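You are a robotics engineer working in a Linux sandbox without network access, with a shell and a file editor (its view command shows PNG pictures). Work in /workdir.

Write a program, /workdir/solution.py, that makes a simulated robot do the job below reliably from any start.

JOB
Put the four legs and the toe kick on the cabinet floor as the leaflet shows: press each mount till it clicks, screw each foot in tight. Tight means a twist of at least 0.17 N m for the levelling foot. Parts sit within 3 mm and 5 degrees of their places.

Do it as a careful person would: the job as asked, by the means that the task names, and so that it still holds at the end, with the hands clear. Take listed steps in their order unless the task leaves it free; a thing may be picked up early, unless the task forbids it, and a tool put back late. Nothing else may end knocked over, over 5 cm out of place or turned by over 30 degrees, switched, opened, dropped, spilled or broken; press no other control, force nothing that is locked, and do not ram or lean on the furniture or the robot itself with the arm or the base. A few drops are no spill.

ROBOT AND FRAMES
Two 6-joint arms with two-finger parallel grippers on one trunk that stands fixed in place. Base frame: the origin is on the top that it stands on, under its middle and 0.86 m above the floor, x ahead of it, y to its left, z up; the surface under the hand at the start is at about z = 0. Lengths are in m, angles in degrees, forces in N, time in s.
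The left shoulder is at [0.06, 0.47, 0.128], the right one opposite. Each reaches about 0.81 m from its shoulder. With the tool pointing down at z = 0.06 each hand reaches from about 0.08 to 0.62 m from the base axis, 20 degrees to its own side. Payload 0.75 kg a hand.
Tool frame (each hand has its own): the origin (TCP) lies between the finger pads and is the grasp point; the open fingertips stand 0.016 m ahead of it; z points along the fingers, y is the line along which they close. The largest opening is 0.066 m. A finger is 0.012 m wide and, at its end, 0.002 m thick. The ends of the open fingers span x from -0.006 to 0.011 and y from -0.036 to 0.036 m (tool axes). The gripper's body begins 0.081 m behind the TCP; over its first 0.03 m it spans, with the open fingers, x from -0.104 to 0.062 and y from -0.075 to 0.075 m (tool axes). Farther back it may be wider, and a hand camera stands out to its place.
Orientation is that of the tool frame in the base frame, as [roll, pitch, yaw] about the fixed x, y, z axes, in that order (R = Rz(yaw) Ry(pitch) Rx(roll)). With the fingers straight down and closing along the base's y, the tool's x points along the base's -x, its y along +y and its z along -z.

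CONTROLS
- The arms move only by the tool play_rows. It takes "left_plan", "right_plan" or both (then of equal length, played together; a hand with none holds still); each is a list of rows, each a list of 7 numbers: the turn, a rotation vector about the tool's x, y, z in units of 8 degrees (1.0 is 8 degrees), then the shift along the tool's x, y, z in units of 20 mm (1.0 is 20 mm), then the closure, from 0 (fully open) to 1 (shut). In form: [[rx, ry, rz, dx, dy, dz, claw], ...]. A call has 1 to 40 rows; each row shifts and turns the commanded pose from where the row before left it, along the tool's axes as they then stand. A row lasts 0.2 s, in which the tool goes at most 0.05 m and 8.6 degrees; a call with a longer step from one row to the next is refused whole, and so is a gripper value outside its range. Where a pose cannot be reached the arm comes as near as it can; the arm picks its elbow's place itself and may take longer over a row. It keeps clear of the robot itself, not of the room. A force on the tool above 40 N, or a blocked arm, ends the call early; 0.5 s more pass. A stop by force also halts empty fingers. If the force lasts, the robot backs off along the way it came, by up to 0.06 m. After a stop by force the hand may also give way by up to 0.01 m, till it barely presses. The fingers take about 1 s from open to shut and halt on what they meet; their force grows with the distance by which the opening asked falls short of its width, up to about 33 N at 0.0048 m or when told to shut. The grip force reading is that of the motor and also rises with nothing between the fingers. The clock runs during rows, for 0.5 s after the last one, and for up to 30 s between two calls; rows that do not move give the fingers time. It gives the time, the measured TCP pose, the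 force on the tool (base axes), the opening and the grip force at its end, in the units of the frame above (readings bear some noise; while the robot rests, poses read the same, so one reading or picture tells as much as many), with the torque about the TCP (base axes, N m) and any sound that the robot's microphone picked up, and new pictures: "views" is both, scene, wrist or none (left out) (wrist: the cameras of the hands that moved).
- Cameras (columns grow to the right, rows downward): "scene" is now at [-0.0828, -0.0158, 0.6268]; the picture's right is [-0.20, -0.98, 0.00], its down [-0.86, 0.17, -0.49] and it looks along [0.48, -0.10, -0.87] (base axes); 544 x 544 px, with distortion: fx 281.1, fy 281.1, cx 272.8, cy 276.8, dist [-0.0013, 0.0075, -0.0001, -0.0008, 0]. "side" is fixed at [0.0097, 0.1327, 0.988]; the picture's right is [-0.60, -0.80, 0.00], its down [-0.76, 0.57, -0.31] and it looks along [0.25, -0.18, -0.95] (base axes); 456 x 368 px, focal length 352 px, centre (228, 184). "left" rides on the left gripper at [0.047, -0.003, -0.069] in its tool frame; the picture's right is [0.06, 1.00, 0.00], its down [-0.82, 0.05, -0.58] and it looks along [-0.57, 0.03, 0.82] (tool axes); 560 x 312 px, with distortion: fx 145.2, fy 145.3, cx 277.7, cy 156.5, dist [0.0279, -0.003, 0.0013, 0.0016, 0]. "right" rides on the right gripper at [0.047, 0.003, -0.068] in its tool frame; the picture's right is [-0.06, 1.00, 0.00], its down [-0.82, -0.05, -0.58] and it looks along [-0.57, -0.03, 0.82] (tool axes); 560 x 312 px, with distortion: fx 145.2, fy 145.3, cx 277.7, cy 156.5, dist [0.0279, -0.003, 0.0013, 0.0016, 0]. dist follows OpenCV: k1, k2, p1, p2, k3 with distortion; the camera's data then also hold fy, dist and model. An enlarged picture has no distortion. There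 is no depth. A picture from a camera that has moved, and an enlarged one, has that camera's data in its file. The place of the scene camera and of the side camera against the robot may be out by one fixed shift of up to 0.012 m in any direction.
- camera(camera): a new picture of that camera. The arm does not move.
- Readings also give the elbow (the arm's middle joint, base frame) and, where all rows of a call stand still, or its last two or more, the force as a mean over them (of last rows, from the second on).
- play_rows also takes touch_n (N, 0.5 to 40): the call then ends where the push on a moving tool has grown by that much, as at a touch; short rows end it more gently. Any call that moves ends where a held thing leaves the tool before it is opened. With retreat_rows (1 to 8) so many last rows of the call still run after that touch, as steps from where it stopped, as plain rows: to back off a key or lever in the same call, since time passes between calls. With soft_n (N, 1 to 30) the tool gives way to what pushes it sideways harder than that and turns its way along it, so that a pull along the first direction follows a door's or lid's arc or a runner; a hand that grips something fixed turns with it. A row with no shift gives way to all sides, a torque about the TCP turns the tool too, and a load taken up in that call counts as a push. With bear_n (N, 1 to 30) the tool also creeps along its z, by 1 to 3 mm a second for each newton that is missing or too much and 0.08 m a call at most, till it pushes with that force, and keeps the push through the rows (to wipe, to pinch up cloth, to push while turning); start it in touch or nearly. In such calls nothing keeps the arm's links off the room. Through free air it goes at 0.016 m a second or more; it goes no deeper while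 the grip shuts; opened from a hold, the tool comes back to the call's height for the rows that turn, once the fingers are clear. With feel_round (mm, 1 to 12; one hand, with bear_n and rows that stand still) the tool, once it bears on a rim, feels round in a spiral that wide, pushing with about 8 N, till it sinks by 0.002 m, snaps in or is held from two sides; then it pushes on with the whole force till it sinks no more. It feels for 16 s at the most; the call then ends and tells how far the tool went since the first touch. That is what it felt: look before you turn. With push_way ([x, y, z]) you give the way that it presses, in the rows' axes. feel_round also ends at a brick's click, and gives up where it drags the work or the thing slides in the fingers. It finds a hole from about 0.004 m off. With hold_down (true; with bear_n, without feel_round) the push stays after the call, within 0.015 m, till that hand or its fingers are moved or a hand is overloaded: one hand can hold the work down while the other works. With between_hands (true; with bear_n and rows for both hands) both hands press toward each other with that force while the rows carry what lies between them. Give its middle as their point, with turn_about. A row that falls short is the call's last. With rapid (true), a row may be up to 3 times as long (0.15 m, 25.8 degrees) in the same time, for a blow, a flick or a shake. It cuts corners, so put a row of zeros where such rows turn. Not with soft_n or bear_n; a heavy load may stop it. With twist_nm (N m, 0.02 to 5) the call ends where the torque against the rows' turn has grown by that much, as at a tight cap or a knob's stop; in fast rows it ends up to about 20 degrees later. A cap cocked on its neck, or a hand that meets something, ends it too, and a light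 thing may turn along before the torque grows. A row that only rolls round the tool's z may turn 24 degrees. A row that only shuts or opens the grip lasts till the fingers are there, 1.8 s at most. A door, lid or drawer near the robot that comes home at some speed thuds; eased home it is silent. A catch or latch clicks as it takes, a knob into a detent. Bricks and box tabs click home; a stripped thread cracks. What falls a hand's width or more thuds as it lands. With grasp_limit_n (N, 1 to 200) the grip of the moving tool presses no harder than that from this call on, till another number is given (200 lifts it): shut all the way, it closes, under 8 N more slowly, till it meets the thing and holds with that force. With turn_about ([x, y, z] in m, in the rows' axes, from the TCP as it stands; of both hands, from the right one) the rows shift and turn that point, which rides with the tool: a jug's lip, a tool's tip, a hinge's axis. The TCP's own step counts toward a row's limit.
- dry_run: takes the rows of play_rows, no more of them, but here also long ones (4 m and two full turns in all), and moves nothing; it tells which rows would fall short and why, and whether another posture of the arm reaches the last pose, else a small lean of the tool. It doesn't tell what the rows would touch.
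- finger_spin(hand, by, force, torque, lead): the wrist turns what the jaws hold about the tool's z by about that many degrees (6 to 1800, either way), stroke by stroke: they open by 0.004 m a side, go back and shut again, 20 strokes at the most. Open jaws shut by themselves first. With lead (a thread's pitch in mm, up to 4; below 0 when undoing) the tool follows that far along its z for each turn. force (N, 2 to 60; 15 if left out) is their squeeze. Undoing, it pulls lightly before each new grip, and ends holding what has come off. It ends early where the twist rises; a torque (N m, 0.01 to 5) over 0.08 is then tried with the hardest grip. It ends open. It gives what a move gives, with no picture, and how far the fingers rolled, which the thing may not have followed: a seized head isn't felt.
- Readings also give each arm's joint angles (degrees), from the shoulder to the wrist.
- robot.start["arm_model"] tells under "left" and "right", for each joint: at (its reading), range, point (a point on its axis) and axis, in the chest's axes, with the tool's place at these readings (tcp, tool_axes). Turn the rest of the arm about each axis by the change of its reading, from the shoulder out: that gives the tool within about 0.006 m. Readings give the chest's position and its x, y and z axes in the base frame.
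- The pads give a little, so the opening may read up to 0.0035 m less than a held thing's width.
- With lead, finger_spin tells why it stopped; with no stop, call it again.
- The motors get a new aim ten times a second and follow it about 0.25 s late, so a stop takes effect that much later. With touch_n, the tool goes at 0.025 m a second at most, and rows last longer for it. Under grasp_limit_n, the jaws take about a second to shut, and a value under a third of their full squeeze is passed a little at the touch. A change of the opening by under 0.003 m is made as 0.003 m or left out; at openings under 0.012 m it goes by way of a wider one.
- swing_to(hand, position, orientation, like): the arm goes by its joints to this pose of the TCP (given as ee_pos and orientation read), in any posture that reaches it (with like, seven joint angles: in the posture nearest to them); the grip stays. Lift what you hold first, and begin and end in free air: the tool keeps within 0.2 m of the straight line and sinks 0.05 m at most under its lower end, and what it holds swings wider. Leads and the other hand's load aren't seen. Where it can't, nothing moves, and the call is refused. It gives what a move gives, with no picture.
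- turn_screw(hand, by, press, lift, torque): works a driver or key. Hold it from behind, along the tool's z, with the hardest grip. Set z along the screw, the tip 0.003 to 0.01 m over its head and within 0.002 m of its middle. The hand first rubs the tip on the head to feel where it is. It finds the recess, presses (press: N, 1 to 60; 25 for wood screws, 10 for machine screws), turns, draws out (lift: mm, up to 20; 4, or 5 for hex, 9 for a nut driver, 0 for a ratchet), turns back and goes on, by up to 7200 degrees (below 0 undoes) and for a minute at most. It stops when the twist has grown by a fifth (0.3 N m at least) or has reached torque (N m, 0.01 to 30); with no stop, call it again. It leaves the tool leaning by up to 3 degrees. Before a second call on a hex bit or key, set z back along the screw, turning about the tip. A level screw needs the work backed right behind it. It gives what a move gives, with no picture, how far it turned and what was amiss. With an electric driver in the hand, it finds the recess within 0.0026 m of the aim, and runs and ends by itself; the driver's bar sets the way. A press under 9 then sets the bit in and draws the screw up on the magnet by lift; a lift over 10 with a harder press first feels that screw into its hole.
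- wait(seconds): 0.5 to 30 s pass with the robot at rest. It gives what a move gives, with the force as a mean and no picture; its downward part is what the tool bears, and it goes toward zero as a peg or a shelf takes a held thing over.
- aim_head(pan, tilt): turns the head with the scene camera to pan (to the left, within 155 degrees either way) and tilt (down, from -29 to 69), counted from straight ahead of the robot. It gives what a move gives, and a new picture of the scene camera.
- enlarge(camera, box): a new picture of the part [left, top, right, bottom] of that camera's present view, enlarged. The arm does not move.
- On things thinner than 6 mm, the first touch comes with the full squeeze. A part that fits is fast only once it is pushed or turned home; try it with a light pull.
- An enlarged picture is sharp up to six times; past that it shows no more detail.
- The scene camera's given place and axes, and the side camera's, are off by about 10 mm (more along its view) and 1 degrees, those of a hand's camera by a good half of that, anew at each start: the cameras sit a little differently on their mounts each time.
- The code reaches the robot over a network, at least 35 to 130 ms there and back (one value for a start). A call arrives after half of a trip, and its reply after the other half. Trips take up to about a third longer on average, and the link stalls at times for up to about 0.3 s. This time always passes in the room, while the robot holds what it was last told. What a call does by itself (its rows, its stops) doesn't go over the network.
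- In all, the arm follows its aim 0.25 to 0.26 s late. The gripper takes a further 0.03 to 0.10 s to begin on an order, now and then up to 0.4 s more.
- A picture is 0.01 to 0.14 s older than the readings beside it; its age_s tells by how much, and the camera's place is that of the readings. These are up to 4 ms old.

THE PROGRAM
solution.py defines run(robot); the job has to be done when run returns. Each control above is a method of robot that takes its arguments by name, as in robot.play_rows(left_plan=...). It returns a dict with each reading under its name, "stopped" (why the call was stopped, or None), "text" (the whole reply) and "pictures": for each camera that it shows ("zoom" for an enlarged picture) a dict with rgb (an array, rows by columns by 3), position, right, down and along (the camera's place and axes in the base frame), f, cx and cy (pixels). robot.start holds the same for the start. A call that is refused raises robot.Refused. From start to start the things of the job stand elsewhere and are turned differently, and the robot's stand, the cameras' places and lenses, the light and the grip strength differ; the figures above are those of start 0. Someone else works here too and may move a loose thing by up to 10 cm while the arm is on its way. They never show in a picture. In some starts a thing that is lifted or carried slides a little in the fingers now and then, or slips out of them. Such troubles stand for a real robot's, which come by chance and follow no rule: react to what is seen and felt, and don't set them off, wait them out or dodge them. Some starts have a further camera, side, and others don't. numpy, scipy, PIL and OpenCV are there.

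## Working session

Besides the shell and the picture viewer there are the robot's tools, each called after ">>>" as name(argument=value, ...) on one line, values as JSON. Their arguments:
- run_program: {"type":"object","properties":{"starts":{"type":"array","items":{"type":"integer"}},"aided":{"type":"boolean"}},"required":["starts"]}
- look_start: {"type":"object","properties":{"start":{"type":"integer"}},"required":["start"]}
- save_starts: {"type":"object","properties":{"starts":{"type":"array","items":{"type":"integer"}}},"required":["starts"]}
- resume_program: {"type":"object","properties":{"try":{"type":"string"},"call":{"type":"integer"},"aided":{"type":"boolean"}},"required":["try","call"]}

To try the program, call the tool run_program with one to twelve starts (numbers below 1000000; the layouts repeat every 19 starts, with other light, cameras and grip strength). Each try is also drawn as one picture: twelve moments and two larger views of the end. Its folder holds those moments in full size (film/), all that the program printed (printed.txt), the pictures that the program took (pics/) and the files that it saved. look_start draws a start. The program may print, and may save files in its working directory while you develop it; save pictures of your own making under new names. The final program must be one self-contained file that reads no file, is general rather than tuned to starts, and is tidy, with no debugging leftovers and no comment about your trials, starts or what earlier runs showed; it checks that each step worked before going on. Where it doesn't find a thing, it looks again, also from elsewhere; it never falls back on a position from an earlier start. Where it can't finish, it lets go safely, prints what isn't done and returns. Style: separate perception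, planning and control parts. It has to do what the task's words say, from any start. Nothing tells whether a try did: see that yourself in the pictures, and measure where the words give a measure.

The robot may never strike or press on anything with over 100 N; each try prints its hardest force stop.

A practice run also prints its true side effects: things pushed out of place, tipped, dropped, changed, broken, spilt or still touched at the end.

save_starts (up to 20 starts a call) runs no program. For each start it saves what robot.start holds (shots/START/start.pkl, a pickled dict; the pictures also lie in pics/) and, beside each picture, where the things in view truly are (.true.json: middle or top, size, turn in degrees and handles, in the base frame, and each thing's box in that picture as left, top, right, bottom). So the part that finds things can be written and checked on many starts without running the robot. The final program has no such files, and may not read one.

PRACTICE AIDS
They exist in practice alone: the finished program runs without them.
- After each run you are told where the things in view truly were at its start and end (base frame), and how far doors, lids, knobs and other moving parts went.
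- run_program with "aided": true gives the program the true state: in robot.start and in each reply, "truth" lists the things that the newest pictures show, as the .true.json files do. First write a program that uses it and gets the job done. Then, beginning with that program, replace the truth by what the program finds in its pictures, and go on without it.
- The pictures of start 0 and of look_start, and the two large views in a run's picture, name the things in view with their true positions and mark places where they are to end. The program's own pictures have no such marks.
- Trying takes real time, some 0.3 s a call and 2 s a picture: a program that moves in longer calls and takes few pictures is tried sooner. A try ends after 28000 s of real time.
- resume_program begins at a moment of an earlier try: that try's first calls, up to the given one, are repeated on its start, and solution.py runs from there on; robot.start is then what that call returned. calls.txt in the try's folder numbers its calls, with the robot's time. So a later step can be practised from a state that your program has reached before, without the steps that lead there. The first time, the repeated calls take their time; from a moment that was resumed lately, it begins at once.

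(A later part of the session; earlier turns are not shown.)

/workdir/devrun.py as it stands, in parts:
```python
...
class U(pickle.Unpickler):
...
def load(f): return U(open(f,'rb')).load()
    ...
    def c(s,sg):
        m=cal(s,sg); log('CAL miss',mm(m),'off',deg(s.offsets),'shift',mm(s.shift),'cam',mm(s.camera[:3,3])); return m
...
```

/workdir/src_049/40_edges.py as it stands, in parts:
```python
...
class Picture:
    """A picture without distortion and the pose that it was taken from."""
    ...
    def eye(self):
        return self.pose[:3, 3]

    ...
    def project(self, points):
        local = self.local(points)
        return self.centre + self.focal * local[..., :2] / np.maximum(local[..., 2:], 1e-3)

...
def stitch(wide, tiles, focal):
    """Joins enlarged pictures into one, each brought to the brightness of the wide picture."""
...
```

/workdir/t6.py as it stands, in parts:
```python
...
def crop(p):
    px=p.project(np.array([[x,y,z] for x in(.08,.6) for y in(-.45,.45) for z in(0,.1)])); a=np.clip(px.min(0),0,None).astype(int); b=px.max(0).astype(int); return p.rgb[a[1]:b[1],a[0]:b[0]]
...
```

View /workdir/runs/049_start313/film.png

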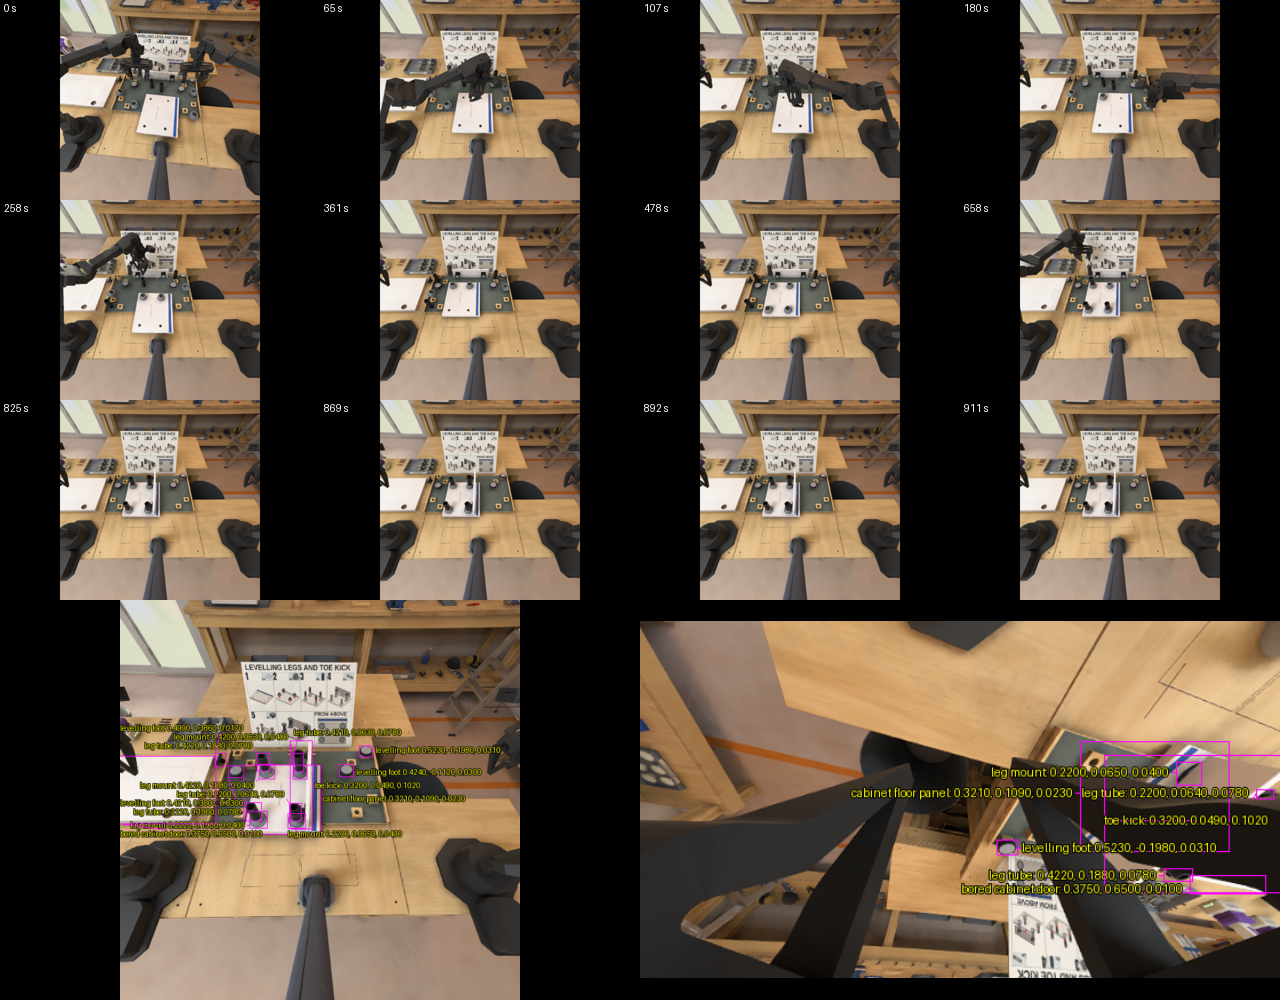

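View /workdir/runs/049_start316/film.png

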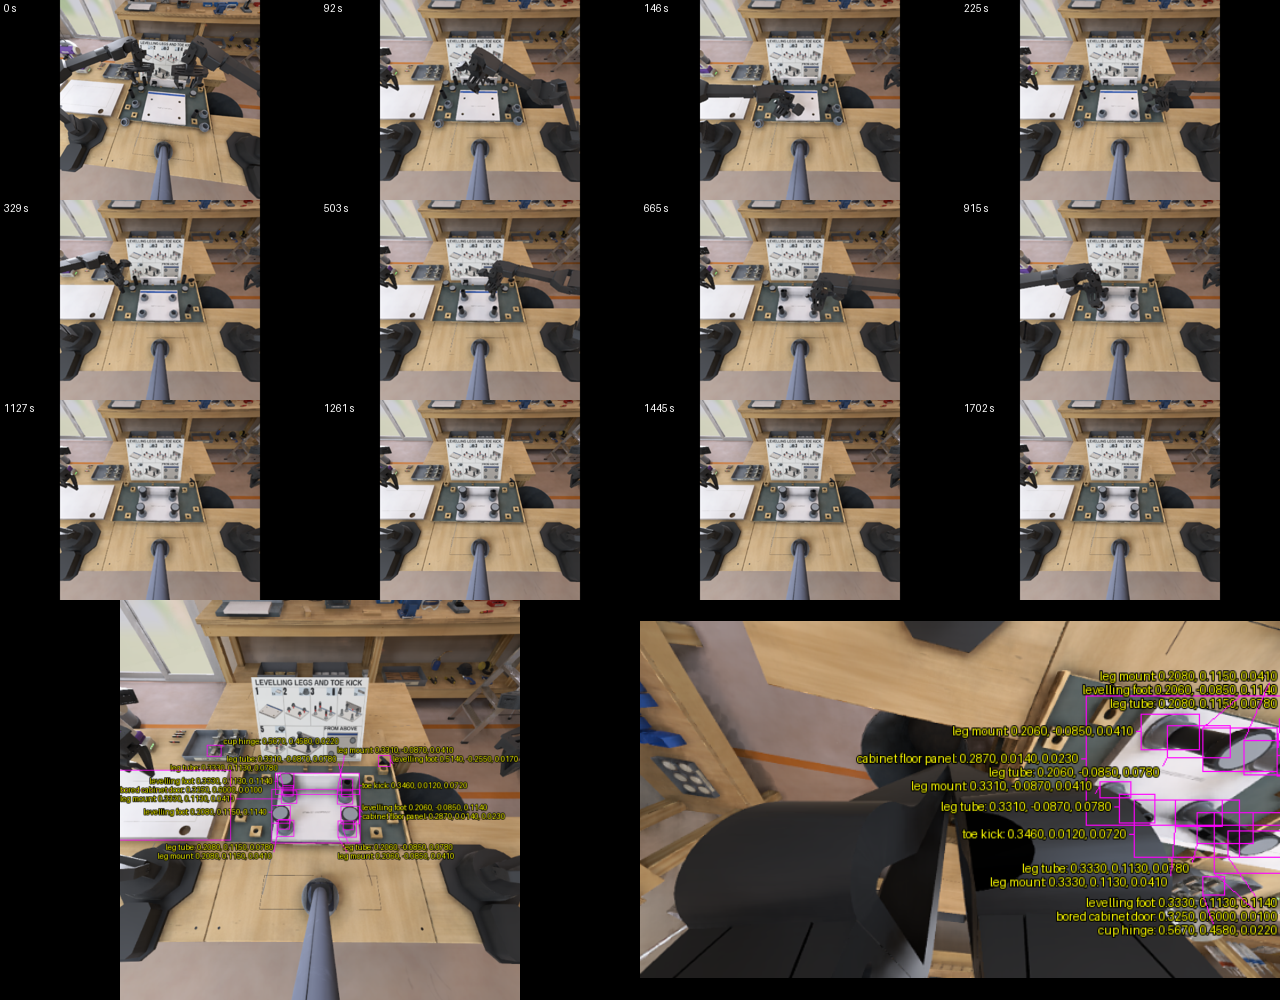

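```bash
cd /workdir; export OMP_NUM_THREADS=1; grep -n "aim_head\| camera" runs/049_start316/calls.txt | cut -d: -f2 | tr '\n' ';'; echo; cat pp.py | head -20; sed -n 157,260p src/50_finding.py; sed -n '/def dismiss/,/^class Eyes/p' src/55_eyes.py; sed -n '/    def pick/,/    def straighten/p' src/80_job.py; sed -n '/def look_at_loose/,/def look_in_hand/p' src/55_eyes.py; sed -n '/def table_views/,/def margins/p' src/60_planning.py
```

```text
3 9.1 s aim_head;208 311.0 s aim_head;397 517.9 s aim_head;468 594.1 s aim_head;845 1127.8 s aim_head;855 1139.9 s camera;870 1168.3 s aim_head;880 1180.4 s camera;895 1213.4 s aim_head;905 1225.8 s camera;920 1260.9 s aim_head;930 1272.6 s camera;940 1284.1 s camera;951 1298.8 s camera;961 1309.5 s camera;971 1321.0 s aim_head;981 1332.5 s camera;991 1344.1 s camera;1002 1358.8 s camera;1012 1369.5 s camera;1022 1380.8 s aim_head;1032 1393.3 s camera;1042 1404.7 s camera;1053 1422.2 s camera;1063 1433.3 s camera;1073 1444.6 s aim_head;1083 1455.9 s camera;1093 1467.2 s camera;1104 1482.0 s camera;1114 1492.5 s camera;1124 1503.0 s aim_head;1134 1514.8 s camera;1144 1525.1 s camera;1155 1540.2 s camera;1165 1550.5 s camera;1175 1561.1 s aim_head;1185 1572.2 s camera;1195 1582.2 s camera;1206 1597.6 s camera;1216 1608.2 s camera;1226 1619.0 s aim_head;1236 1630.7 s camera;1246 1641.8 s camera;1257 1657.0 s camera;1267 1667.5 s camera;
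# pp.py RUN a b [cols scale]: montage of the program's pictures between call numbers (skips survey tiles)
import sys,os,re,glob
from PIL import Image, ImageDraw
run,a,b=sys.argv[1],int(sys.argv[2]),int(sys.argv[3])
calls=[l.split() for l in open(f'runs/{run}/calls.txt')]
fs=sorted((f for f in glob.glob(f'runs/{run}/pics/*.png') if not os.path.basename(f).startswith('000')),key=lambda f:int(os.path.basename(f).split('_')[0]))
L=[]; on=False; it=iter(fs)
for c in calls:
    if c[3]=='aim_head': on=True; f=next(it); L.append((int(c[0]),c[1],f))
    elif c[3] in('enlarge','camera'):
        f=next(it,None)
        if not on and f: L.append((int(c[0]),c[1],f))
    else: on=False
L=[x for x in L if a<=x[0]<=b]
cols=int(sys.argv[4]) if len(sys.argv)>4 else 4; s=float(sys.argv[5]) if len(sys.argv)>5 else .6
w,h=int(560*s),int(312*s); W=Image.new('RGB',(w*cols,h*((len(L)+cols-1)//cols))); d=ImageDraw.Draw(W)
for i,(n,t,f) in enumerate(L):
    im=Image.open(f).convert('RGB').point(lambda v:int(255*(v/255)**.7))
    if 'scene' in f: im=im.crop((130,120,420,282))
    W.paste(im.resize((w,h),Image.LANCZOS),((i%cols)*w,(i//cols)*h)); d.text(((i%cols)*w+3,(i//cols)*h+3),f'{n} {t}s {os.path.basename(f)}',fill=(255,255,0))
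def resting(shape, pose, eye, grounds):
    """The pose, moved along the line of sight to the nearest place where the shape rests on a ground."""
    ray, points = pose[:3, 3] - eye, apply(pose, shape.points)

    def depth(ground, ways):
        return ground.shape.pieces[0].distance(apply(inverse(ground.pose), points + ways[..., None] * ray))

    landings = []
    for ground in grounds:
        ways = (ground.place[2] - points[:, 2]) / ray[2]
        landings += sorted(ways[depth(ground, ways) < 0.0005])[:1]
    return shifted(pose, ray * min(landings, key=lambda way: abs(way) + sum(
        depth(ground, np.array(way)).min() < -0.005 for ground in grounds)))


def plausibility(body):
    """Most things stand upright, and a tube that neither stands nor lies needs something to lean on."""
    tilt = tilt_of(body.pose)
    if body.shape is TUBE:
        return 1.0 if tilt < 7 else 0.85 if abs(tilt - 90) < 8 else 0.7
    return 1.0 if tilt < (4 if body.shape is KICK else 13) else 0.85


def overlap(body, other):
    """Whether two bodies take up the same room."""
    return (norm(body.place - other.place) < 0.024 or (other.distance(body.points) < -0.001).mean() > 0.12
            or (body.distance(other.points) < -0.001).mean() > 0.12)


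class Search:
    """Finds the loose things on and round the board in an overview.

    The clearest are taken first; what they explain or hide is left out of the further search."""

    def __init__(self, overview, table):
        self.overview, self.picture, self.table = overview, overview.picture, table
        self.known, self.found, self.rated = table.assembly[1:], [], []

    def odds(self, places):
        """How likely a part is to lie at each place: on or near the board, and not in the leaflet or on the robot."""
        local, x, y = apply(inverse(self.table.board.pose), places), places[..., 0], places[..., 1]
        beyond = (abs(local[..., :2]) - BOARD.HALF).max(-1)
        possible = ((beyond < 0.13) & (NEIGHBOURS.distance(local) > -0.01)
                    & (np.hypot(x - 0.04, abs(y) - 0.47) > 0.125) & (np.hypot(x - 0.02, y) > 0.07))
        return possible * np.minimum(1, 1.2 - 4 * beyond)

    def missing(self, shape):
        counted = *self.known, *self.found, *self.table.held.values()
        return max(0, FITTINGS[shape].count - sum(body.shape is shape for body in counted))

    def judged(self, shape, pose, reaches=(0.003, 0.003, 0.002, 0.0015)):
        others = self.known + self.found
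        pose = pose @ FLIP if shape is TUBE and tilt_of(pose) > 100 else pose
        pose, share, count = fit_pose(shape, guess(pose, [0.02, 0.02, 0.006], 17), [self.picture], reaches, others)
        body = Body(shape, resting(shape, pose, self.picture.eye, self.table.grounds))
        colour, in_sight = self.overview.colour_share(body, others)
        body.quality = (share * colour * (count / 120) ** 0.2 * min(2 * in_sight, 1) * self.overview.stands_out(body)
                        * plausibility(body) * self.odds(body.place) * 0.85 ** self.table.misses(body))
        return body

    def accept(self, bar):
        while True:
            self.rated = [body for body in self.rated if self.missing(body.shape) and body.quality > 0.2
                          and not any(overlap(body, other) for other in self.known + self.found)]
            best = max(self.rated, key=lambda body: body.quality, default=None)
            if best is None or best.quality < bar:
                return
            self.found.append(best)
            self.rated = [self.judged(body.shape, body.pose, (0.003, 0.0015))
                          if best.hides(body.points, self.picture.eye).any() else body
                          for body in self.rated if not overlap(body, best)]

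    def polish(self):
        """Fits the most promising of the doubtful finds again, from a few poses near by."""
        scatter = np.random.default_rng(len(self.rated)).normal(size=(4, 6)) * np.repeat([0.002, 0.1], 3)
        self.rated += [self.judged(body.shape, twisted(body.pose, draw), (0.005, 0.003, 0.002, 0.0015))
                       for body in sorted(self.rated, key=lambda body: -body.quality)[:10] for draw in scatter]

    def out_of_sight(self, body):
        points = body.points
        seen = ~hidden(points, self.picture.eye, self.known + self.found)
        return (seen & self.picture.holds(self.picture.project(points))).mean() < 0.6

    def run(self, expected):
        """Returns the things found. Expected ones that are out of sight are taken to be still there."""
        self.rated = [self.judged(body.shape, body.pose) for body in expected]
        self.accept(0.38)
        self.found += [body for body in expected if self.missing(body.shape) and self.out_of_sight(body)
                       and not any(overlap(body, other) for other in self.found)]
        queues = {shape: self.overview.places(shape, self.odds) for shape in FITTINGS if self.missing(shape)}
        for batch, bar in ((1, 0.58), (5, 0.48), (14, 0.3)):
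            taken = [self.overview.pixels(body.place) for body in self.known + self.found]
            for shape, queue in queues.items():
                queue = [pixel for pixel in queue if all(norm(pixel - other) > 8 for other in taken)]
                count = self.missing(shape) and self.missing(shape) + batch
                self.rated += [self.judged(shape, resting(shape, pose, self.picture.eye, self.table.grounds))
                               for pixel in queue[:count] for pose in self.overview.guesses(shape, pixel)]
                queues[shape] = queue[count:]
            self.accept(0.58)
            self.polish()
            self.accept(bar)
        return self.found


    def dismiss(self, body):
        self.loose.remove(body)
        self.ghosts.append(body)
        raise Trouble(f'the {body.shape.name} is not where it seemed to be')

    def review(self, seat, lacking):
        """Has a part that the head camera misses checked again, and forgets one that the hands have missed too."""
        if self.unseen[seat] >= (1 if lacking else 3):
            del self.placed[seat], self.unseen[seat]
            self.home.discard(seat)
        elif lacking and seat not in self.doubted:
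            self.doubted.add(seat)
            self.home.discard(seat)

    def adopt(self, body):
        """Takes a loose part that stands in a free seat as placed; tells whether it does."""
        for seat in self.seats(body.shape):
            if seat not in self.placed and all(below in self.placed for below in self.supports(seat)):
                miss = difference(body.pose, self.target(seat))
                if norm(miss[:2]) < 0.007 and miss[2] < FITTINGS[seat.shape].travel - 0.004 and tilt_of(body.pose) < 13:
                    self.placed[seat] = inverse(self.panel.pose) @ body.pose
                    self.loose.remove(body)
                    return True
        return False


def bore_up(pose, picture):
    """A tube's pose with z toward its bored end, told by how dark the middle of the nearer end is."""
    facing = pose if pose[:3, 2] @ (picture.eye - pose[:3, 3]) > 0 else pose @ FLIP
    inner, outer = (np.median(picture.colours(picture.project(apply(facing, circle(r, TUBE.half, 24)[0]))[None]))
                    for r in (0.005, 0.0125))
    return facing if inner < 0.75 * outer else facing @ FLIP


class Eyes:
    def pick(self, bodies, seats):
        move = self.choose(bodies, seats)
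        arm, (body, held) = self.arms[move.side], move.aim
        arm.set_opening(move.opening)
        self.go(arm, backed(move.pose, 0.035))
        before = body.place
        self.eyes.look_at_loose(arm, body)
        if norm(body.place - before) > 0.006:
            raise Trouble(f'the {body.shape.name} has moved')
        self.close_in(arm, shifted(move.pose, body.place - before))
        arm.grip(0)
        if not arm.holds(span(held)):
            arm.grip(move.opening)
            raise Trouble(f'the fingers missed the {body.shape.name}')
        body.pose = arm.pose @ held.pose
        if not self.work_loose(arm, body):
            arm.relax()
            arm.grip(move.opening)
            raise Trouble(f'the {body.shape.name} sticks')
        self.table.loose.remove(body)
        self.table.held[arm.side], self.fumbles = held, 0
        self.withdraw(arm, 0.045 * UP)
        self.check_hold(arm)
        self.eyes.look_in_hand(arm)

    def work_loose(self, arm, body):
        """Lifts a gripped part a little, and draws it out slowly if it is pinched; tells whether it came.

        One that leans in its holder is set upright first."""
        start = arm.pose
        if 2 < tilt_of(body.pose) < 13:
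            stem = apply(body.pose, -0.008 * UP)
            start = frame(aligning(body.axis, UP), stem + 0.002 * UP) @ shifted(start, -stem)
            arm.line(start)
        arm.line(raised(start, 0.015))
        if arm.push_force < -STUCK and body.shape is not KICK:
            return arm.pull(15, start[2, 3] + 0.02 - arm.pose[2, 3])
        return True

    def deliver(self, arm, seats):
        self.check_hold(arm)
        move = self.attempt = self.planner.put(arm.side, seats)
        if move.cost == np.inf:
            raise Trouble(f'there is no way to put the {self.table.held[arm.side].shape.name} down')
        (self.set_down if move.aim is None else self.insert)(arm, move)

    def set_down(self, arm, move):
        held = self.table.held[arm.side]
        rest = move.pose @ held.pose
        if by_a_clip(held):  # Its far end swings wide.
            self.withdraw(arm, 0.15 * UP)
            self.check_hold(arm)
            self.go(arm, self.planner.overhead(arm.side, move.pose))
        self.go(arm, raised(move.pose, 0.045))
        self.eyes.look_in_hand(arm)
        pose = self.tool_pose(arm, rest)
        if not arm.approach(raised(pose, 0.004), 0.04 * UP, 3, 0.003):
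            raise Trouble('the hand met something on its way')
        arm.press(pose, 5)
        self.table.loose.append(held.moved(arm.pose))
        self.let_go(arm, move.opening)

    def tool_pose(self, arm, target):
        """The tool's pose that brings the held part to the target, a round part with the least turn."""
        held = self.table.held[arm.side]
        now = arm.pose @ held.pose
        turn = target[:3, :3] if held.shape is KICK else aligning(now[:3, 2], target[:3, 2]) @ now[:3, :3]
        return frame(turn, target[:3, 3]) @ inverse(held.pose)

    def line_up(self, arm, seat, pose):
        """Measures the held part and its seat, and brings it just over the mouth; returns the tool's pose at home."""
        table, travel = self.table, FITTINGS[seat.shape].travel
        self.go(arm, self.planner.lookout(arm.side, pose, seat))
        seen = [self.eyes.look_at_panel(arm, table.mouths(seat) if seat.shape is MOUNT else ())]
        seen += [self.eyes.look_at_placed(arm, below) for below in table.supports(seat)]
        if not (any(seen) if seat.shape is KICK or self.fumbles else seen[-1]):
            raise Trouble(f'the seat of the {seat.shape.name} cannot be made out')
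        if not self.eyes.look_in_hand(arm):
            raise Trouble(f'the {seat.shape.name} cannot be made out in the hand')
        self.go(arm, raised(self.tool_pose(arm, table.target(seat)), travel + 0.016))
        self.eyes.look_in_hand(arm)
        pose = self.tool_pose(arm, table.target(seat))
        arm.approach(raised(pose, travel + 0.004), 0.012 * UP, 2, 0.0006)
        self.check_hold(arm)
        return pose

    def insert(self, arm, move):
        """Puts the held part into its seat and pushes it down."""
        table, seat, pose = self.table, move.aim, move.pose
        shape, travel, (force, depth) = seat.shape, FITTINGS[seat.shape].travel, PRESSES[seat.shape]
        if shape is TUBE:  # A hard push from a leaning tool would wedge it.
            force = np.interp(180 - tilt_of(pose), [25, 40], [force, 12])
        for again in range(3):
            pose, target = self.line_up(arm, seat, pose), table.target(seat)
            arm.heard = ''
            if shape is KICK or again:
                arm.wriggle(raised(pose, travel - (0.006 if shape is KICK else 0.003)))
            arm.press(pose, force, lambda: 'snap' in arm.heard, target[:3, 3] if shape is TUBE else None)
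            lowest = arm.pose[2, 3]
            arm.relax()
            self.eyes.look_in_hand(arm)
            placed = raised(arm.pose, min(0, lowest + 0.001 - arm.pose[2, 3])) @ table.held[arm.side].pose
            if placed[2, 3] - target[2, 3] < travel - depth or not arm.holds(FITTINGS[shape].width):
                break
            self.withdraw(arm, (travel + 0.015) * UP)
        else:
            raise Trouble(f'the {shape.name} would not go in')
        table.placed[seat] = inverse(table.panel.pose) @ placed
        self.let_go(arm, move.opening)
        self.check_seat(arm, seat)
        if table.standing_out(seat) < 0.0018 and shape is not FOOT and (shape is not MOUNT or 'snap' in arm.heard):
            table.home.add(seat)

    def check_seat(self, arm, seat):
        self.eyes.look_at_panel(arm)
        if not self.eyes.look_at_placed(arm, seat):
            self.table.unseen[seat] += 1
            raise Trouble(f'the {seat.shape.name} is not in its seat')
        del self.table.unseen[seat]

    def check_home(self, arm, seat):
        self.check_seat(arm, seat)
        if self.table.standing_out(seat) > 0.0022:
            raise Trouble(f'the {seat.shape.name} does not go down')
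        self.table.home.add(seat)

    def press_home(self, seat):
        """Presses a placed part down with the shut fingers, the toe kick toward its higher end."""
        top = grasp(seat.shape, 0)[:3, 3] * [1, 1, 0] + (seat.shape.half + FINGERTIP + 0.004) * UP
        if seat.shape is KICK:
            top[0] = np.clip(2 * self.table.placed[seat][2, 0], -0.08, 0.08)
        move = self.attempt = self.planner.from_above(seat, frame(None, top), 0)
        if move.cost == np.inf:
            raise Trouble(f'no arm can press on the {seat.shape.name}')
        arm = self.arms[move.side]
        arm.set_opening(0.04)
        self.go(arm, self.planner.hover(arm.side, move.pose, 0.04))
        self.check_seat(arm, seat)
        place = apply(self.table.part(seat).pose, top)
        pose = frame(move.pose[:3, :3], place - 0.0025 * move.pose[:3, 0])
        arm.grip(0)
        self.go(arm, backed(pose, 0.02))
        self.close_in(arm, pose, 0.02)
        arm.heard = ''
        arm.press(raised(pose, -0.025 - self.table.standing_out(seat)), 15 if seat.shape is KICK else 30,
                  lambda: 'snap' in arm.heard)
        arm.relax()
        self.withdraw(arm, 0.06 * UP)
        arm.grip(0.04)
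        self.check_home(arm, seat)

    def grip_placed(self, seat, move):
        """Measures a placed round part and grips it from above; returns the arm."""
        arm, self.attempt = self.arms[move.side], move
        arm.set_opening(move.opening)
        self.go(arm, self.planner.hover(arm.side, move.pose, move.opening))
        self.check_seat(arm, seat)
        pose = frame(move.pose[:3, :3], apply(self.table.part(seat).pose, grasp(seat.shape, 0)[:3, 3]))
        self.go(arm, backed(pose, 0.035))
        self.close_in(arm, pose)
        arm.grip(0)
        if not arm.holds(FITTINGS[seat.shape].width):
            arm.grip(move.opening)
            raise Trouble(f'the fingers missed the {seat.shape.name}')
        return arm

    def twist_home(self, seat):
        """Grips a tube that has stuck on its way down, sets it upright and twists it home."""
        move = self.planner.from_above(seat, grasp(TUBE, 0), FITTINGS[TUBE].width)
        if move.cost == np.inf:
            raise Trouble('no arm can reach the tube in its mount')
        arm, target = self.grip_placed(seat, move), self.table.target(seat)
        pose = frame(move.pose[:3, :3], target[:3, 3] + grasp(TUBE, 0)[:3, 3])
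        arm.settle(raised(pose, arm.pose[2, 3] - pose[2, 3]), UP, 0.0006)
        arm.press(pose, PRESSES[TUBE][0], pivot=target[:3, 3])
        self.let_go(arm, move.opening)
        self.check_home(arm, seat)

    def screw_in(self, seat):
        """Turns a foot, stroke by stroke, until it is down and has twice withstood the twist.

        A push down, and at the end a little sideways, keeps the tube from turning along."""
        table = self.table
        side, first, stroke = self.planner.stroke(seat)
        arm = self.arms[side]
        arm.set_opening(FULL_GAP)
        self.go(arm, self.planner.hover(side, self.planner.on_foot(side, seat, first), FULL_GAP))
        self.check_seat(arm, seat)
        if table.lean(seat) > 2.5:
            self.straighten(arm, seat, first)
        self.reach_foot(arm, seat, first)
        sideways = self.planner.firm_way(side, seat)
        stops, stalls = 0, 0
        while stops < 2:
            height = table.standing_out(seat)
            last = height < 0.0032 or stalls > 0
            turn = min(stroke, 45 if stops else max(0, height) / PITCH * 360 + 100)
            arm.grip(0)
            if not arm.holds(FITTINGS[FOOT].width) or stalls > 8:
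                arm.grip(FULL_GAP)
                raise Trouble('the foot does not get tight')
            arm.push(last * min(5 + 1.3 * stalls, 9) * sideways - (22 if last else 16) * UP)
            stopped = not arm.roll(turn, 11 if last else 20, twist_nm=TIGHT)
            arm.relax()
            arm.grip(FULL_GAP)
            arm.roll(deg(first - arm.joints[5]))
            self.check_seat(arm, seat)
            stops = stops + 1 if stopped and table.standing_out(seat) < 0.0015 else 0
            stalls += not stops and height - table.standing_out(seat) < 0.5 * PITCH * turn / 360
            if stops < 2:
                arm.settle(self.planner.on_foot(side, seat, first), UP, 0.001, 3)
        self.withdraw(arm, 0.05 * UP)
        self.check_seat(arm, seat)
        for _ in range(2):
            if table.lean(seat) > 1:
                self.straighten(arm, seat, first)
        if table.lean(seat) > 2:
            raise Trouble('the leg leans')
        table.home.add(seat)

    def reach_foot(self, arm, seat, roll):
        pose = self.planner.on_foot(arm.side, seat, roll)
        self.go(arm, backed(pose, 0.025))
        self.close_in(arm, pose, 0.025)

    def straighten(self, arm, seat, roll):
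    def look_at_loose(self, arm, body):
        """Measures a loose thing from close by, as standing upright if it can be."""
        pictures, others = self.views(arm, body, 0.02), self.in_the_way(arm, body) + [self.table.board]
        upright = guess(uprighted(body.pose), [0.005, 0.005, 0.0012], [0.6, 0.6, 1.5])
        leaning = guess(body.pose, 0.006, 9)
        fits, (good, least) = [], (0.6, 0.38) if body.shape is KICK else (0.72, 0.62)
        for prior in [leaning] if tilt_of(body.pose) > 7 else [upright, leaning]:
            fits.append(locate(body.shape, [prior], pictures, others, 25))
            if fits[-1].share > good:
                break
        fit = max(fits, key=lambda fit: fit.share)
        if fit.share < least:
            self.table.dismiss(body)
        body.pose = fit.pose

    def look_in_hand(self, arm):
    def table_views(self, side):
        """Poses from which a hand camera sees its side of the board."""
        for x, y, yaw in ((0.36, 0.16, 180), (0.2, 0.2, 90), (0.3, 0.25, 0)):
            pose = pointing_down([x, -y * SIDES[side], 0.27], rad(yaw + 45) * SIDES[side])
            if np.isfinite(self.strain(side, pose)):
                yield pose

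    def margins(self, holes):
```

```bash
cd /workdir; export OMP_NUM_THREADS=1; sed -n 828,925p runs/049_start316/calls.txt | awk '{print $1,$4}' | grep -v play | tr '\n' ' ' | cut -c1-900; echo; python pp.py 049_start316 830 921 4 0.7; tail -1 pp.py;  sed -n '/    def choose/,/    def pick/p' src/80_job.py; sed -n '/def misses/,/def dismiss/p' src/55_eyes.py; sed -n '/def askew/,/^$/p' src/55_eyes.py; sed -n '/    def mosaic/,/    def survey/p' src/55_eyes.py; sed -n 18,26p src/50_finding.py
```

```text
830 enlarge 832 enlarge 834 enlarge 845 aim_head 846 enlarge 847 enlarge 848 enlarge 849 enlarge 850 enlarge 851 enlarge 852 enlarge 853 enlarge 855 camera 856 enlarge 857 enlarge 858 enlarge 859 enlarge 860 enlarge 861 enlarge 862 enlarge 863 enlarge 866 enlarge 870 aim_head 871 enlarge 872 enlarge 873 enlarge 874 enlarge 875 enlarge 876 enlarge 877 enlarge 878 enlarge 880 camera 881 enlarge 882 enlarge 883 enlarge 884 enlarge 885 enlarge 886 enlarge 887 enlarge 888 enlarge 891 enlarge 895 aim_head 896 enlarge 897 enlarge 898 enlarge 899 enlarge 900 enlarge 901 enlarge 902 enlarge 903 enlarge 905 camera 906 enlarge 907 enlarge 908 enlarge 909 enlarge 910 enlarge 911 enlarge 912 enlarge 913 enlarge 916 enlarge 920 aim_head 921 enlarge 922 enlarge 923 enlarge 924 enlarge 925 enlarge 

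37
W.save('view/a.png'); print(len(L))
    def choose(self, bodies, seats):
        """Chooses one of the bodies and a grasp that suits the seats, and measures it from there."""
        if not bodies:
            raise Trouble('a part cannot be found')
        move, last = self.planner.pick(bodies, seats), Move()
        body = move.aim[0] if move.cost < np.inf else bodies[self.fumbles % len(bodies)]
        if body.shape is not KICK and (move.cost == np.inf or tilt_of(body.pose) > 13 or self.table.misses(body)):
            view = self.attempt = self.planner.end_view(body)
            if view.cost == np.inf:
                self.table.dismiss(body)
            self.go(self.arms[view.side], view.pose)
            self.eyes.inspect(self.arms[view.side], body)
            move = self.planner.pick([body], seats)
        for looks in range(4):
            if self.table.adopt(body):
                raise Trouble(f'the {body.shape.name} is in a seat already')
            if move.cost == np.inf:
                if body.shape is KICK:
                    self.table.dismiss(body)
                raise Trouble(f'no grasp of the {body.shape.name} was found')
            self.attempt = move
            if looks == 3 or move.side == last.side and norm(
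                    difference(move.pose, last.pose) / np.repeat([0.025, 0.8], 3)) < 1:
                return move
            arm, last = self.arms[move.side], move
            arm.set_opening(move.opening)
            self.go(arm, self.planner.hover(arm.side, move.pose, move.opening))
            self.eyes.look_at_loose(arm, body)
            move = self.planner.pick([body], seats)

    def pick(self, bodies, seats):
    def misses(self, body):
        """How often a hand has looked for such a part at this place in vain."""
        return sum(ghost.shape is body.shape and norm(ghost.place - body.place) < 0.03 for ghost in self.ghosts)

    def dismiss(self, body):
    def mosaic(self, camera, wide):
        """A sharp picture of as much of the work area as the camera sees."""
        area = lattice(np.linspace(0.03, 0.66, 22), np.linspace(-0.5, 0.5, 35), [0, 0.1])
        pixels = wide.project(area[wide.local(area)[:, 2] > 0.5 * norm(area - wide.eye, axis=1)])
        side = wide.size[0] // 4
        low, high = np.maximum(pixels.min(0), 6), np.minimum(pixels.max(0), wide.size - 6)
        us, vs = (np.linspace(a, b - side, int(np.ceil((b - a) / (side - 3)))) for a, b in zip(low, high))
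        tiles = [self.enlarged(camera, [u, v, u + side, v + side], wide.pose) for u in us for v in vs]
        return stitch(wide, tiles, 1430 * wide.eye[2])

    def survey(self):
def attitudes(shape, step):
    """Ways in which a shape may be turned, about step degrees apart; the first is upright."""
    if shape is KICK:
        return [rot_z(a) @ rot([tilt, 0, 0])
                for tilt in rad([0, 45, -72, -90]) for a in rad(np.arange(0, 360, step / 4))]
    return [rot_z(a) @ rot_y(tilt) for tilt in rad(np.arange(0, 181, step))
            for a in np.linspace(0, 2 * np.pi, max(1, round(360 / step * np.sin(tilt))), endpoint=False)]
```

```bash
cd /workdir; export OMP_NUM_THREADS=1; cat > t41.py <<'E'
"""rebuild mosaics of 049_start316 offline"""
import glob,json,os
from devrun import *
from PIL import Image
d='runs/049_start316'
calls=[l.split() for l in open(d+'/calls.txt')]
fs=iter(sorted((f for f in glob.glob(d+'/pics/*.png') if not os.path.basename(f).startswith('000')),key=lambda f:int(os.path.basename(f).split('_')[0])))
F={int(c[0]):(c[3],next(fs)) for c in calls if c[3] in('aim_head','enlarge','camera')}
def pic(n,pose=None):
    f=F[n][1]; j=json.load(open(f[:-3]+'json')); j['rgb']=np.array(Image.open(f).convert('RGB')); return Picture(j,pose)
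def mos(n):
    w=pic(n); T=[]; n+=1
    while n in F and F[n][0]=='enlarge': T.append(pic(n,w.pose)); n+=1
    return stitch(w,T,1430*w.eye[2])
if __name__=='__main__':
    ims=[]; P=np.array([.514,-.255,.017])
    for n in (468,845,855,930,940,951,961):
        m=mos(n); u,v=m.project(P).astype(int); print(n,F[n][1][-14:],m.eye,m.size,u,v)
        ims.append(Image.fromarray(m.rgb).crop((u-110,v-110,u+110,v+110)).resize((330,330),Image.LANCZOS))
    for n in (830,832,834,866,891): ims.append(Image.fromarray(pic(n).rgb).resize((330,330))); print(n,pic(n).eye,pic(n).size)
    W=Image.new('RGB',(330*4,330*3))
    for i,im in enumerate(ims): W.paste(im.point(lambda v:int(255*(v/255)**.75)),((i%4)*330,(i//4)*330))
    W.save('view/a.png')
E
python t41.py
```

```text
468 /506_scene.png [-0.1  0.   0.6] [1733  741] 1145 182
845 /895_scene.png [-0.1  0.   0.6] [1733  741] 1145 182
855 s/905_left.png [0.2 0.2 0.3] [1755  862] 1530 498
930 s/980_left.png [0.2 0.2 0.3] [1761  858] 1535 490
940 s/990_left.png [0.3 0.3 0.3] [1840  890] 691 736
951 1001_right.png [ 0.2 -0.2  0.3] [1719  834] 169 -808
961 1011_right.png [ 0.3 -0.3  0.3] [1843  876] 718 474
830 [ 0.6 -0.3  0.2] [560 312]
832 [ 0.5 -0.3  0.2] [560 312]
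834 [ 0.5 -0.3  0.1] [560 312]
866 [ 0.5 -0.3  0.2] [560 312]
891 [ 0.6 -0.4  0.2] [560 312]
```

View /workdir/view/a.png

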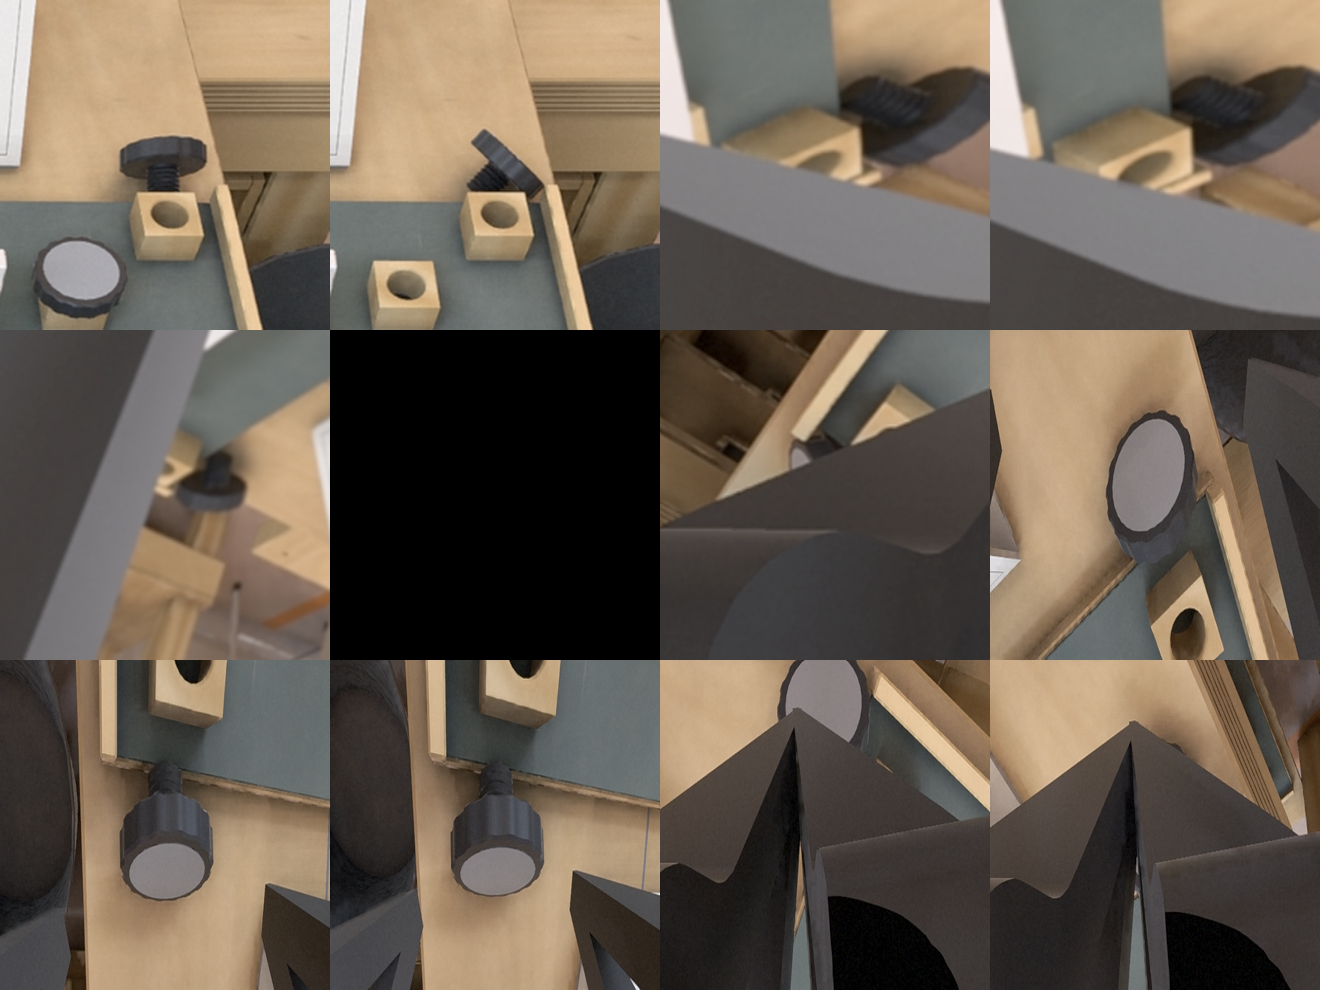

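```bash
cd /workdir; sed -n '/    def sweep/,/    def choose/p' src/80_job.py; sed -n '/    def back_off/,$p' src/80_job.py;  sed -n '/def end_view/,/^$/p' src/60_planning.py; sed -n '/def hover/,/^$/p' src/60_planning.py; sed -n '/def set_opening/,/def holds/p' src/70_arm.py; sed -n '/    def press/,/    def relax/p' src/70_arm.py; grep -n "^FINGERTIP\|FINGERTIP" src/*.py | head; grep -n "def backed" -A4 src/10*
```

```text
    def sweep(self, arm, joints):
        arrived = joints is not None and arm.sweep(joints, self.planner.bump(arm.side, joints))
        self.check_hold(arm)
        if not arrived:
            raise Trouble(f'the {arm.side} arm did not get where it should')

    def go(self, arm, pose):
        self.take_posture(arm, arm.model.joints(pose))

    def withdraw(self, arm, way):
        """Moves the tool straight by the offset, or by as much of it as the arm can reach."""
        for share in (1, 0.75, 0.5, 0.3):
            pose = shifted(arm.pose, share * way)
            if arm.model.joints(pose) is not None:
                arm.line(pose)
                return

    def check_hold(self, arm):
        held = self.table.held.get(arm.side)
        if held and not arm.holds(span(held)):
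            del self.table.held[arm.side]
            raise Trouble(f'the {held.shape.name} is not in the fingers')

    def close_in(self, arm, pose, way=0.035):
        """Brings the open hand to a pose along its fingers."""
        if not arm.approach(pose, -way * pose[:3, 2], 3, arm.accuracy):
            raise Trouble('the hand met something on its way')

    def let_go(self, arm, opening):
        arm.relax()
        arm.grip(opening)
        self.table.held.pop(arm.side, None)
        self.withdraw(arm, -0.055 * arm.pose[:3, 2])

    def choose(self, bodies, seats):
    def back_off(self):
        """Gets the hands clear after a trouble."""
        for arm in self.arms.values():
            with suppress(Trouble):
                self.check_hold(arm)
            if arm.pose[2, 3] < 0.2:
                arm.relax()
                self.withdraw(arm, 0.05 * (UP if arm.side in self.table.held else -arm.pose[:3, 2]))

    def leave(self):
        """Sets down what the hands still hold and takes them clear."""
        for arm in self.arms.values():
            try:
                if arm.side in self.table.held:
                    self.deliver(arm, [])
                self.park(arm)
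            except self.failures as trouble:
                print(f'The {arm.side} hand is not clear: {trouble}.')


def run(robot):
    Job(robot).run()
    def end_view(self, body):
        """The best way to look at one end of a round part from above."""
        moves, others = [], [other for other in self.table.everything if other is not body]
        for side, arm in self.arms.items():
            for end, out, yaw in lattice([1, -1], [0.75, 0.3, -0.1], rad(np.arange(0, 360, 30))):
                way = end * body.axis
                face, sight = body.place + body.shape.half * way, unit(UP + out * unit(way * [1, 1, 0]))
                turn = pointing_down([0, 0, 0], yaw)[:3, :3]
                turn = aligning(turn @ unit(np.array([-0.55, 0, 1])), -sight) @ turn
                pose = frame(turn, face + 0.19 * sight - turn @ arm.model.camera[:3, 3])
                if (way @ sight > 0.45 and tilt_of(pose) > 135 and not hidden(face[None], face + 0.19 * sight, others)
                        and clearance(apply(pose, HAND_POINTS), others) > 0.012):
                    moves.append(Move(self.strain(side, pose) + self.caution(side, pose)
                                      + 2 * abs(way @ sight - 0.85), side, pose))
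        return cheapest(moves)

    def hover(self, side, pose, opening):
        """Where to look from before going on to a pose."""
        for way in (0.08, 0.06, 0.045):
            room = clearance(apply(backed(pose, way), hand_points(opening)), self.table.everything)
            if room > 0.01 and np.isfinite(self.strain(side, backed(pose, way))):
                return backed(pose, way)
        return backed(pose, 0.035)

    def set_opening(self, opening):
        """Sets the opening that the fingers take during the next move."""
        self.claw = float(np.clip(1 - opening / FULL_GAP, 0, 1))

    def grip(self, opening):
        self.set_opening(opening)
        if self.play([[0, 0, 0, 0, 0, 0, self.claw]])['stopped']:
            self.forget_aim()

    def holds(self, width):
    def press(self, goal, most, done=lambda: False, pivot=None):
        """Goes straight down toward a pose and pushes harder, up to a force, for as long as it is held up.

        With a pivot, it twists to and fro about the upright through that point when it is held up short of the pose."""
        rate = np.linalg.lstsq(self.jacobian(), -np.r_[UP, 0, 0, 0], rcond=0.01)[0]
        heading = np.where(abs(rate) > 0.4, np.sign(rate), self.heading)
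        lead = self.aim - self.joints + DEAD_BAND * (heading - self.heading)
        self.heading, force, drift, twist, pose = heading, 0.0, np.zeros(3), rad(7), goal
        step = np.clip(most / 7, 2.5, 4)
        while force <= most + 6 and not done():
            miss = pose[:3, 3] - self.pose[:3, 3]
            drift = np.clip(drift + 0.5 * miss * [1, 1, 0], -0.003, 0.003)
            joints = self.model.joints(shifted(pose, drift - (miss[2] + 0.003) * UP))
            if joints is None or miss[2] > 0.004 or norm(miss[:2]) > 0.008:
                break
            if not self.command([joints + lead + self.give(-force * UP)] * 2):
                break
            progress = pose[2, 3] - self.pose[2, 3] - miss[2]
            if progress > 0.0045:
                force = max(0, force - step)
            elif progress < 0.0012:
                if self.push_force > most:
                    break
                force += step
                if pivot is not None and force > 18 and miss[2] < -0.0015:
                    twist = -twist
                    pose = frame(rot_z(twist), pivot) @ shifted(goal, -pivot)

    def pull(self, force, rise):
        """Pulls straight up for as long as the tool creeps that way; tells whether it has risen that far."""
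        start, heights, effort = self.pose, [0.0], force
        while heights[-1] < rise:
            joints = self.model.joints(raised(start, heights[-1]))
            if joints is None or len(heights) > 4 and heights[-1] < heights[-4] + 0.0005:
                return False
            self.command([joints + self.give(effort * UP)] * 2)
            self.take(self.robot.wait(seconds=10))
            heights.append(self.pose[2, 3] - start[2, 3])
            effort = np.clip(effort + 0.7 * (force + self.push_force), force, 2 * force)
        return True

    def wriggle(self, goal):
        """Sinks to a pose in small circles and turns, so that a close fit finds its way."""
        height, path = self.pose[2, 3] - goal[2, 3], []
        for share in np.linspace(0, 1, 38):
            size, angle = min(1, 8 * share, 8 * (1 - share)), 10 * np.pi * share
            path.append(self.model.joints(twisted(goal, np.array([
                0.0013 * size * np.cos(angle), 0.0013 * size * np.sin(angle), height * (1 - share),
                0, 0, rad(0.6) * size * np.sin(0.6 * angle)]))))
        if all(joints is not None for joints in path):
            self.follow(path)

    def relax(self):
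src/20_shapes.py:297:FULL_GAP, FINGERTIP, PAD = 0.066, 0.016, 0.011
src/20_shapes.py:320:        points.append(lattice(0.0025 + np.array([-half, 0, half]), np.r_[across, -across], [FINGERTIP - back]))
src/80_job.py:304:        top = grasp(seat.shape, 0)[:3, 3] * [1, 1, 0] + (seat.shape.half + FINGERTIP + 0.004) * UP
67:def backed(pose, way):
68-    """The pose drawn back along its own z."""
69-    return shifted(pose, -way * pose[:3, 2])
70-
71-
```

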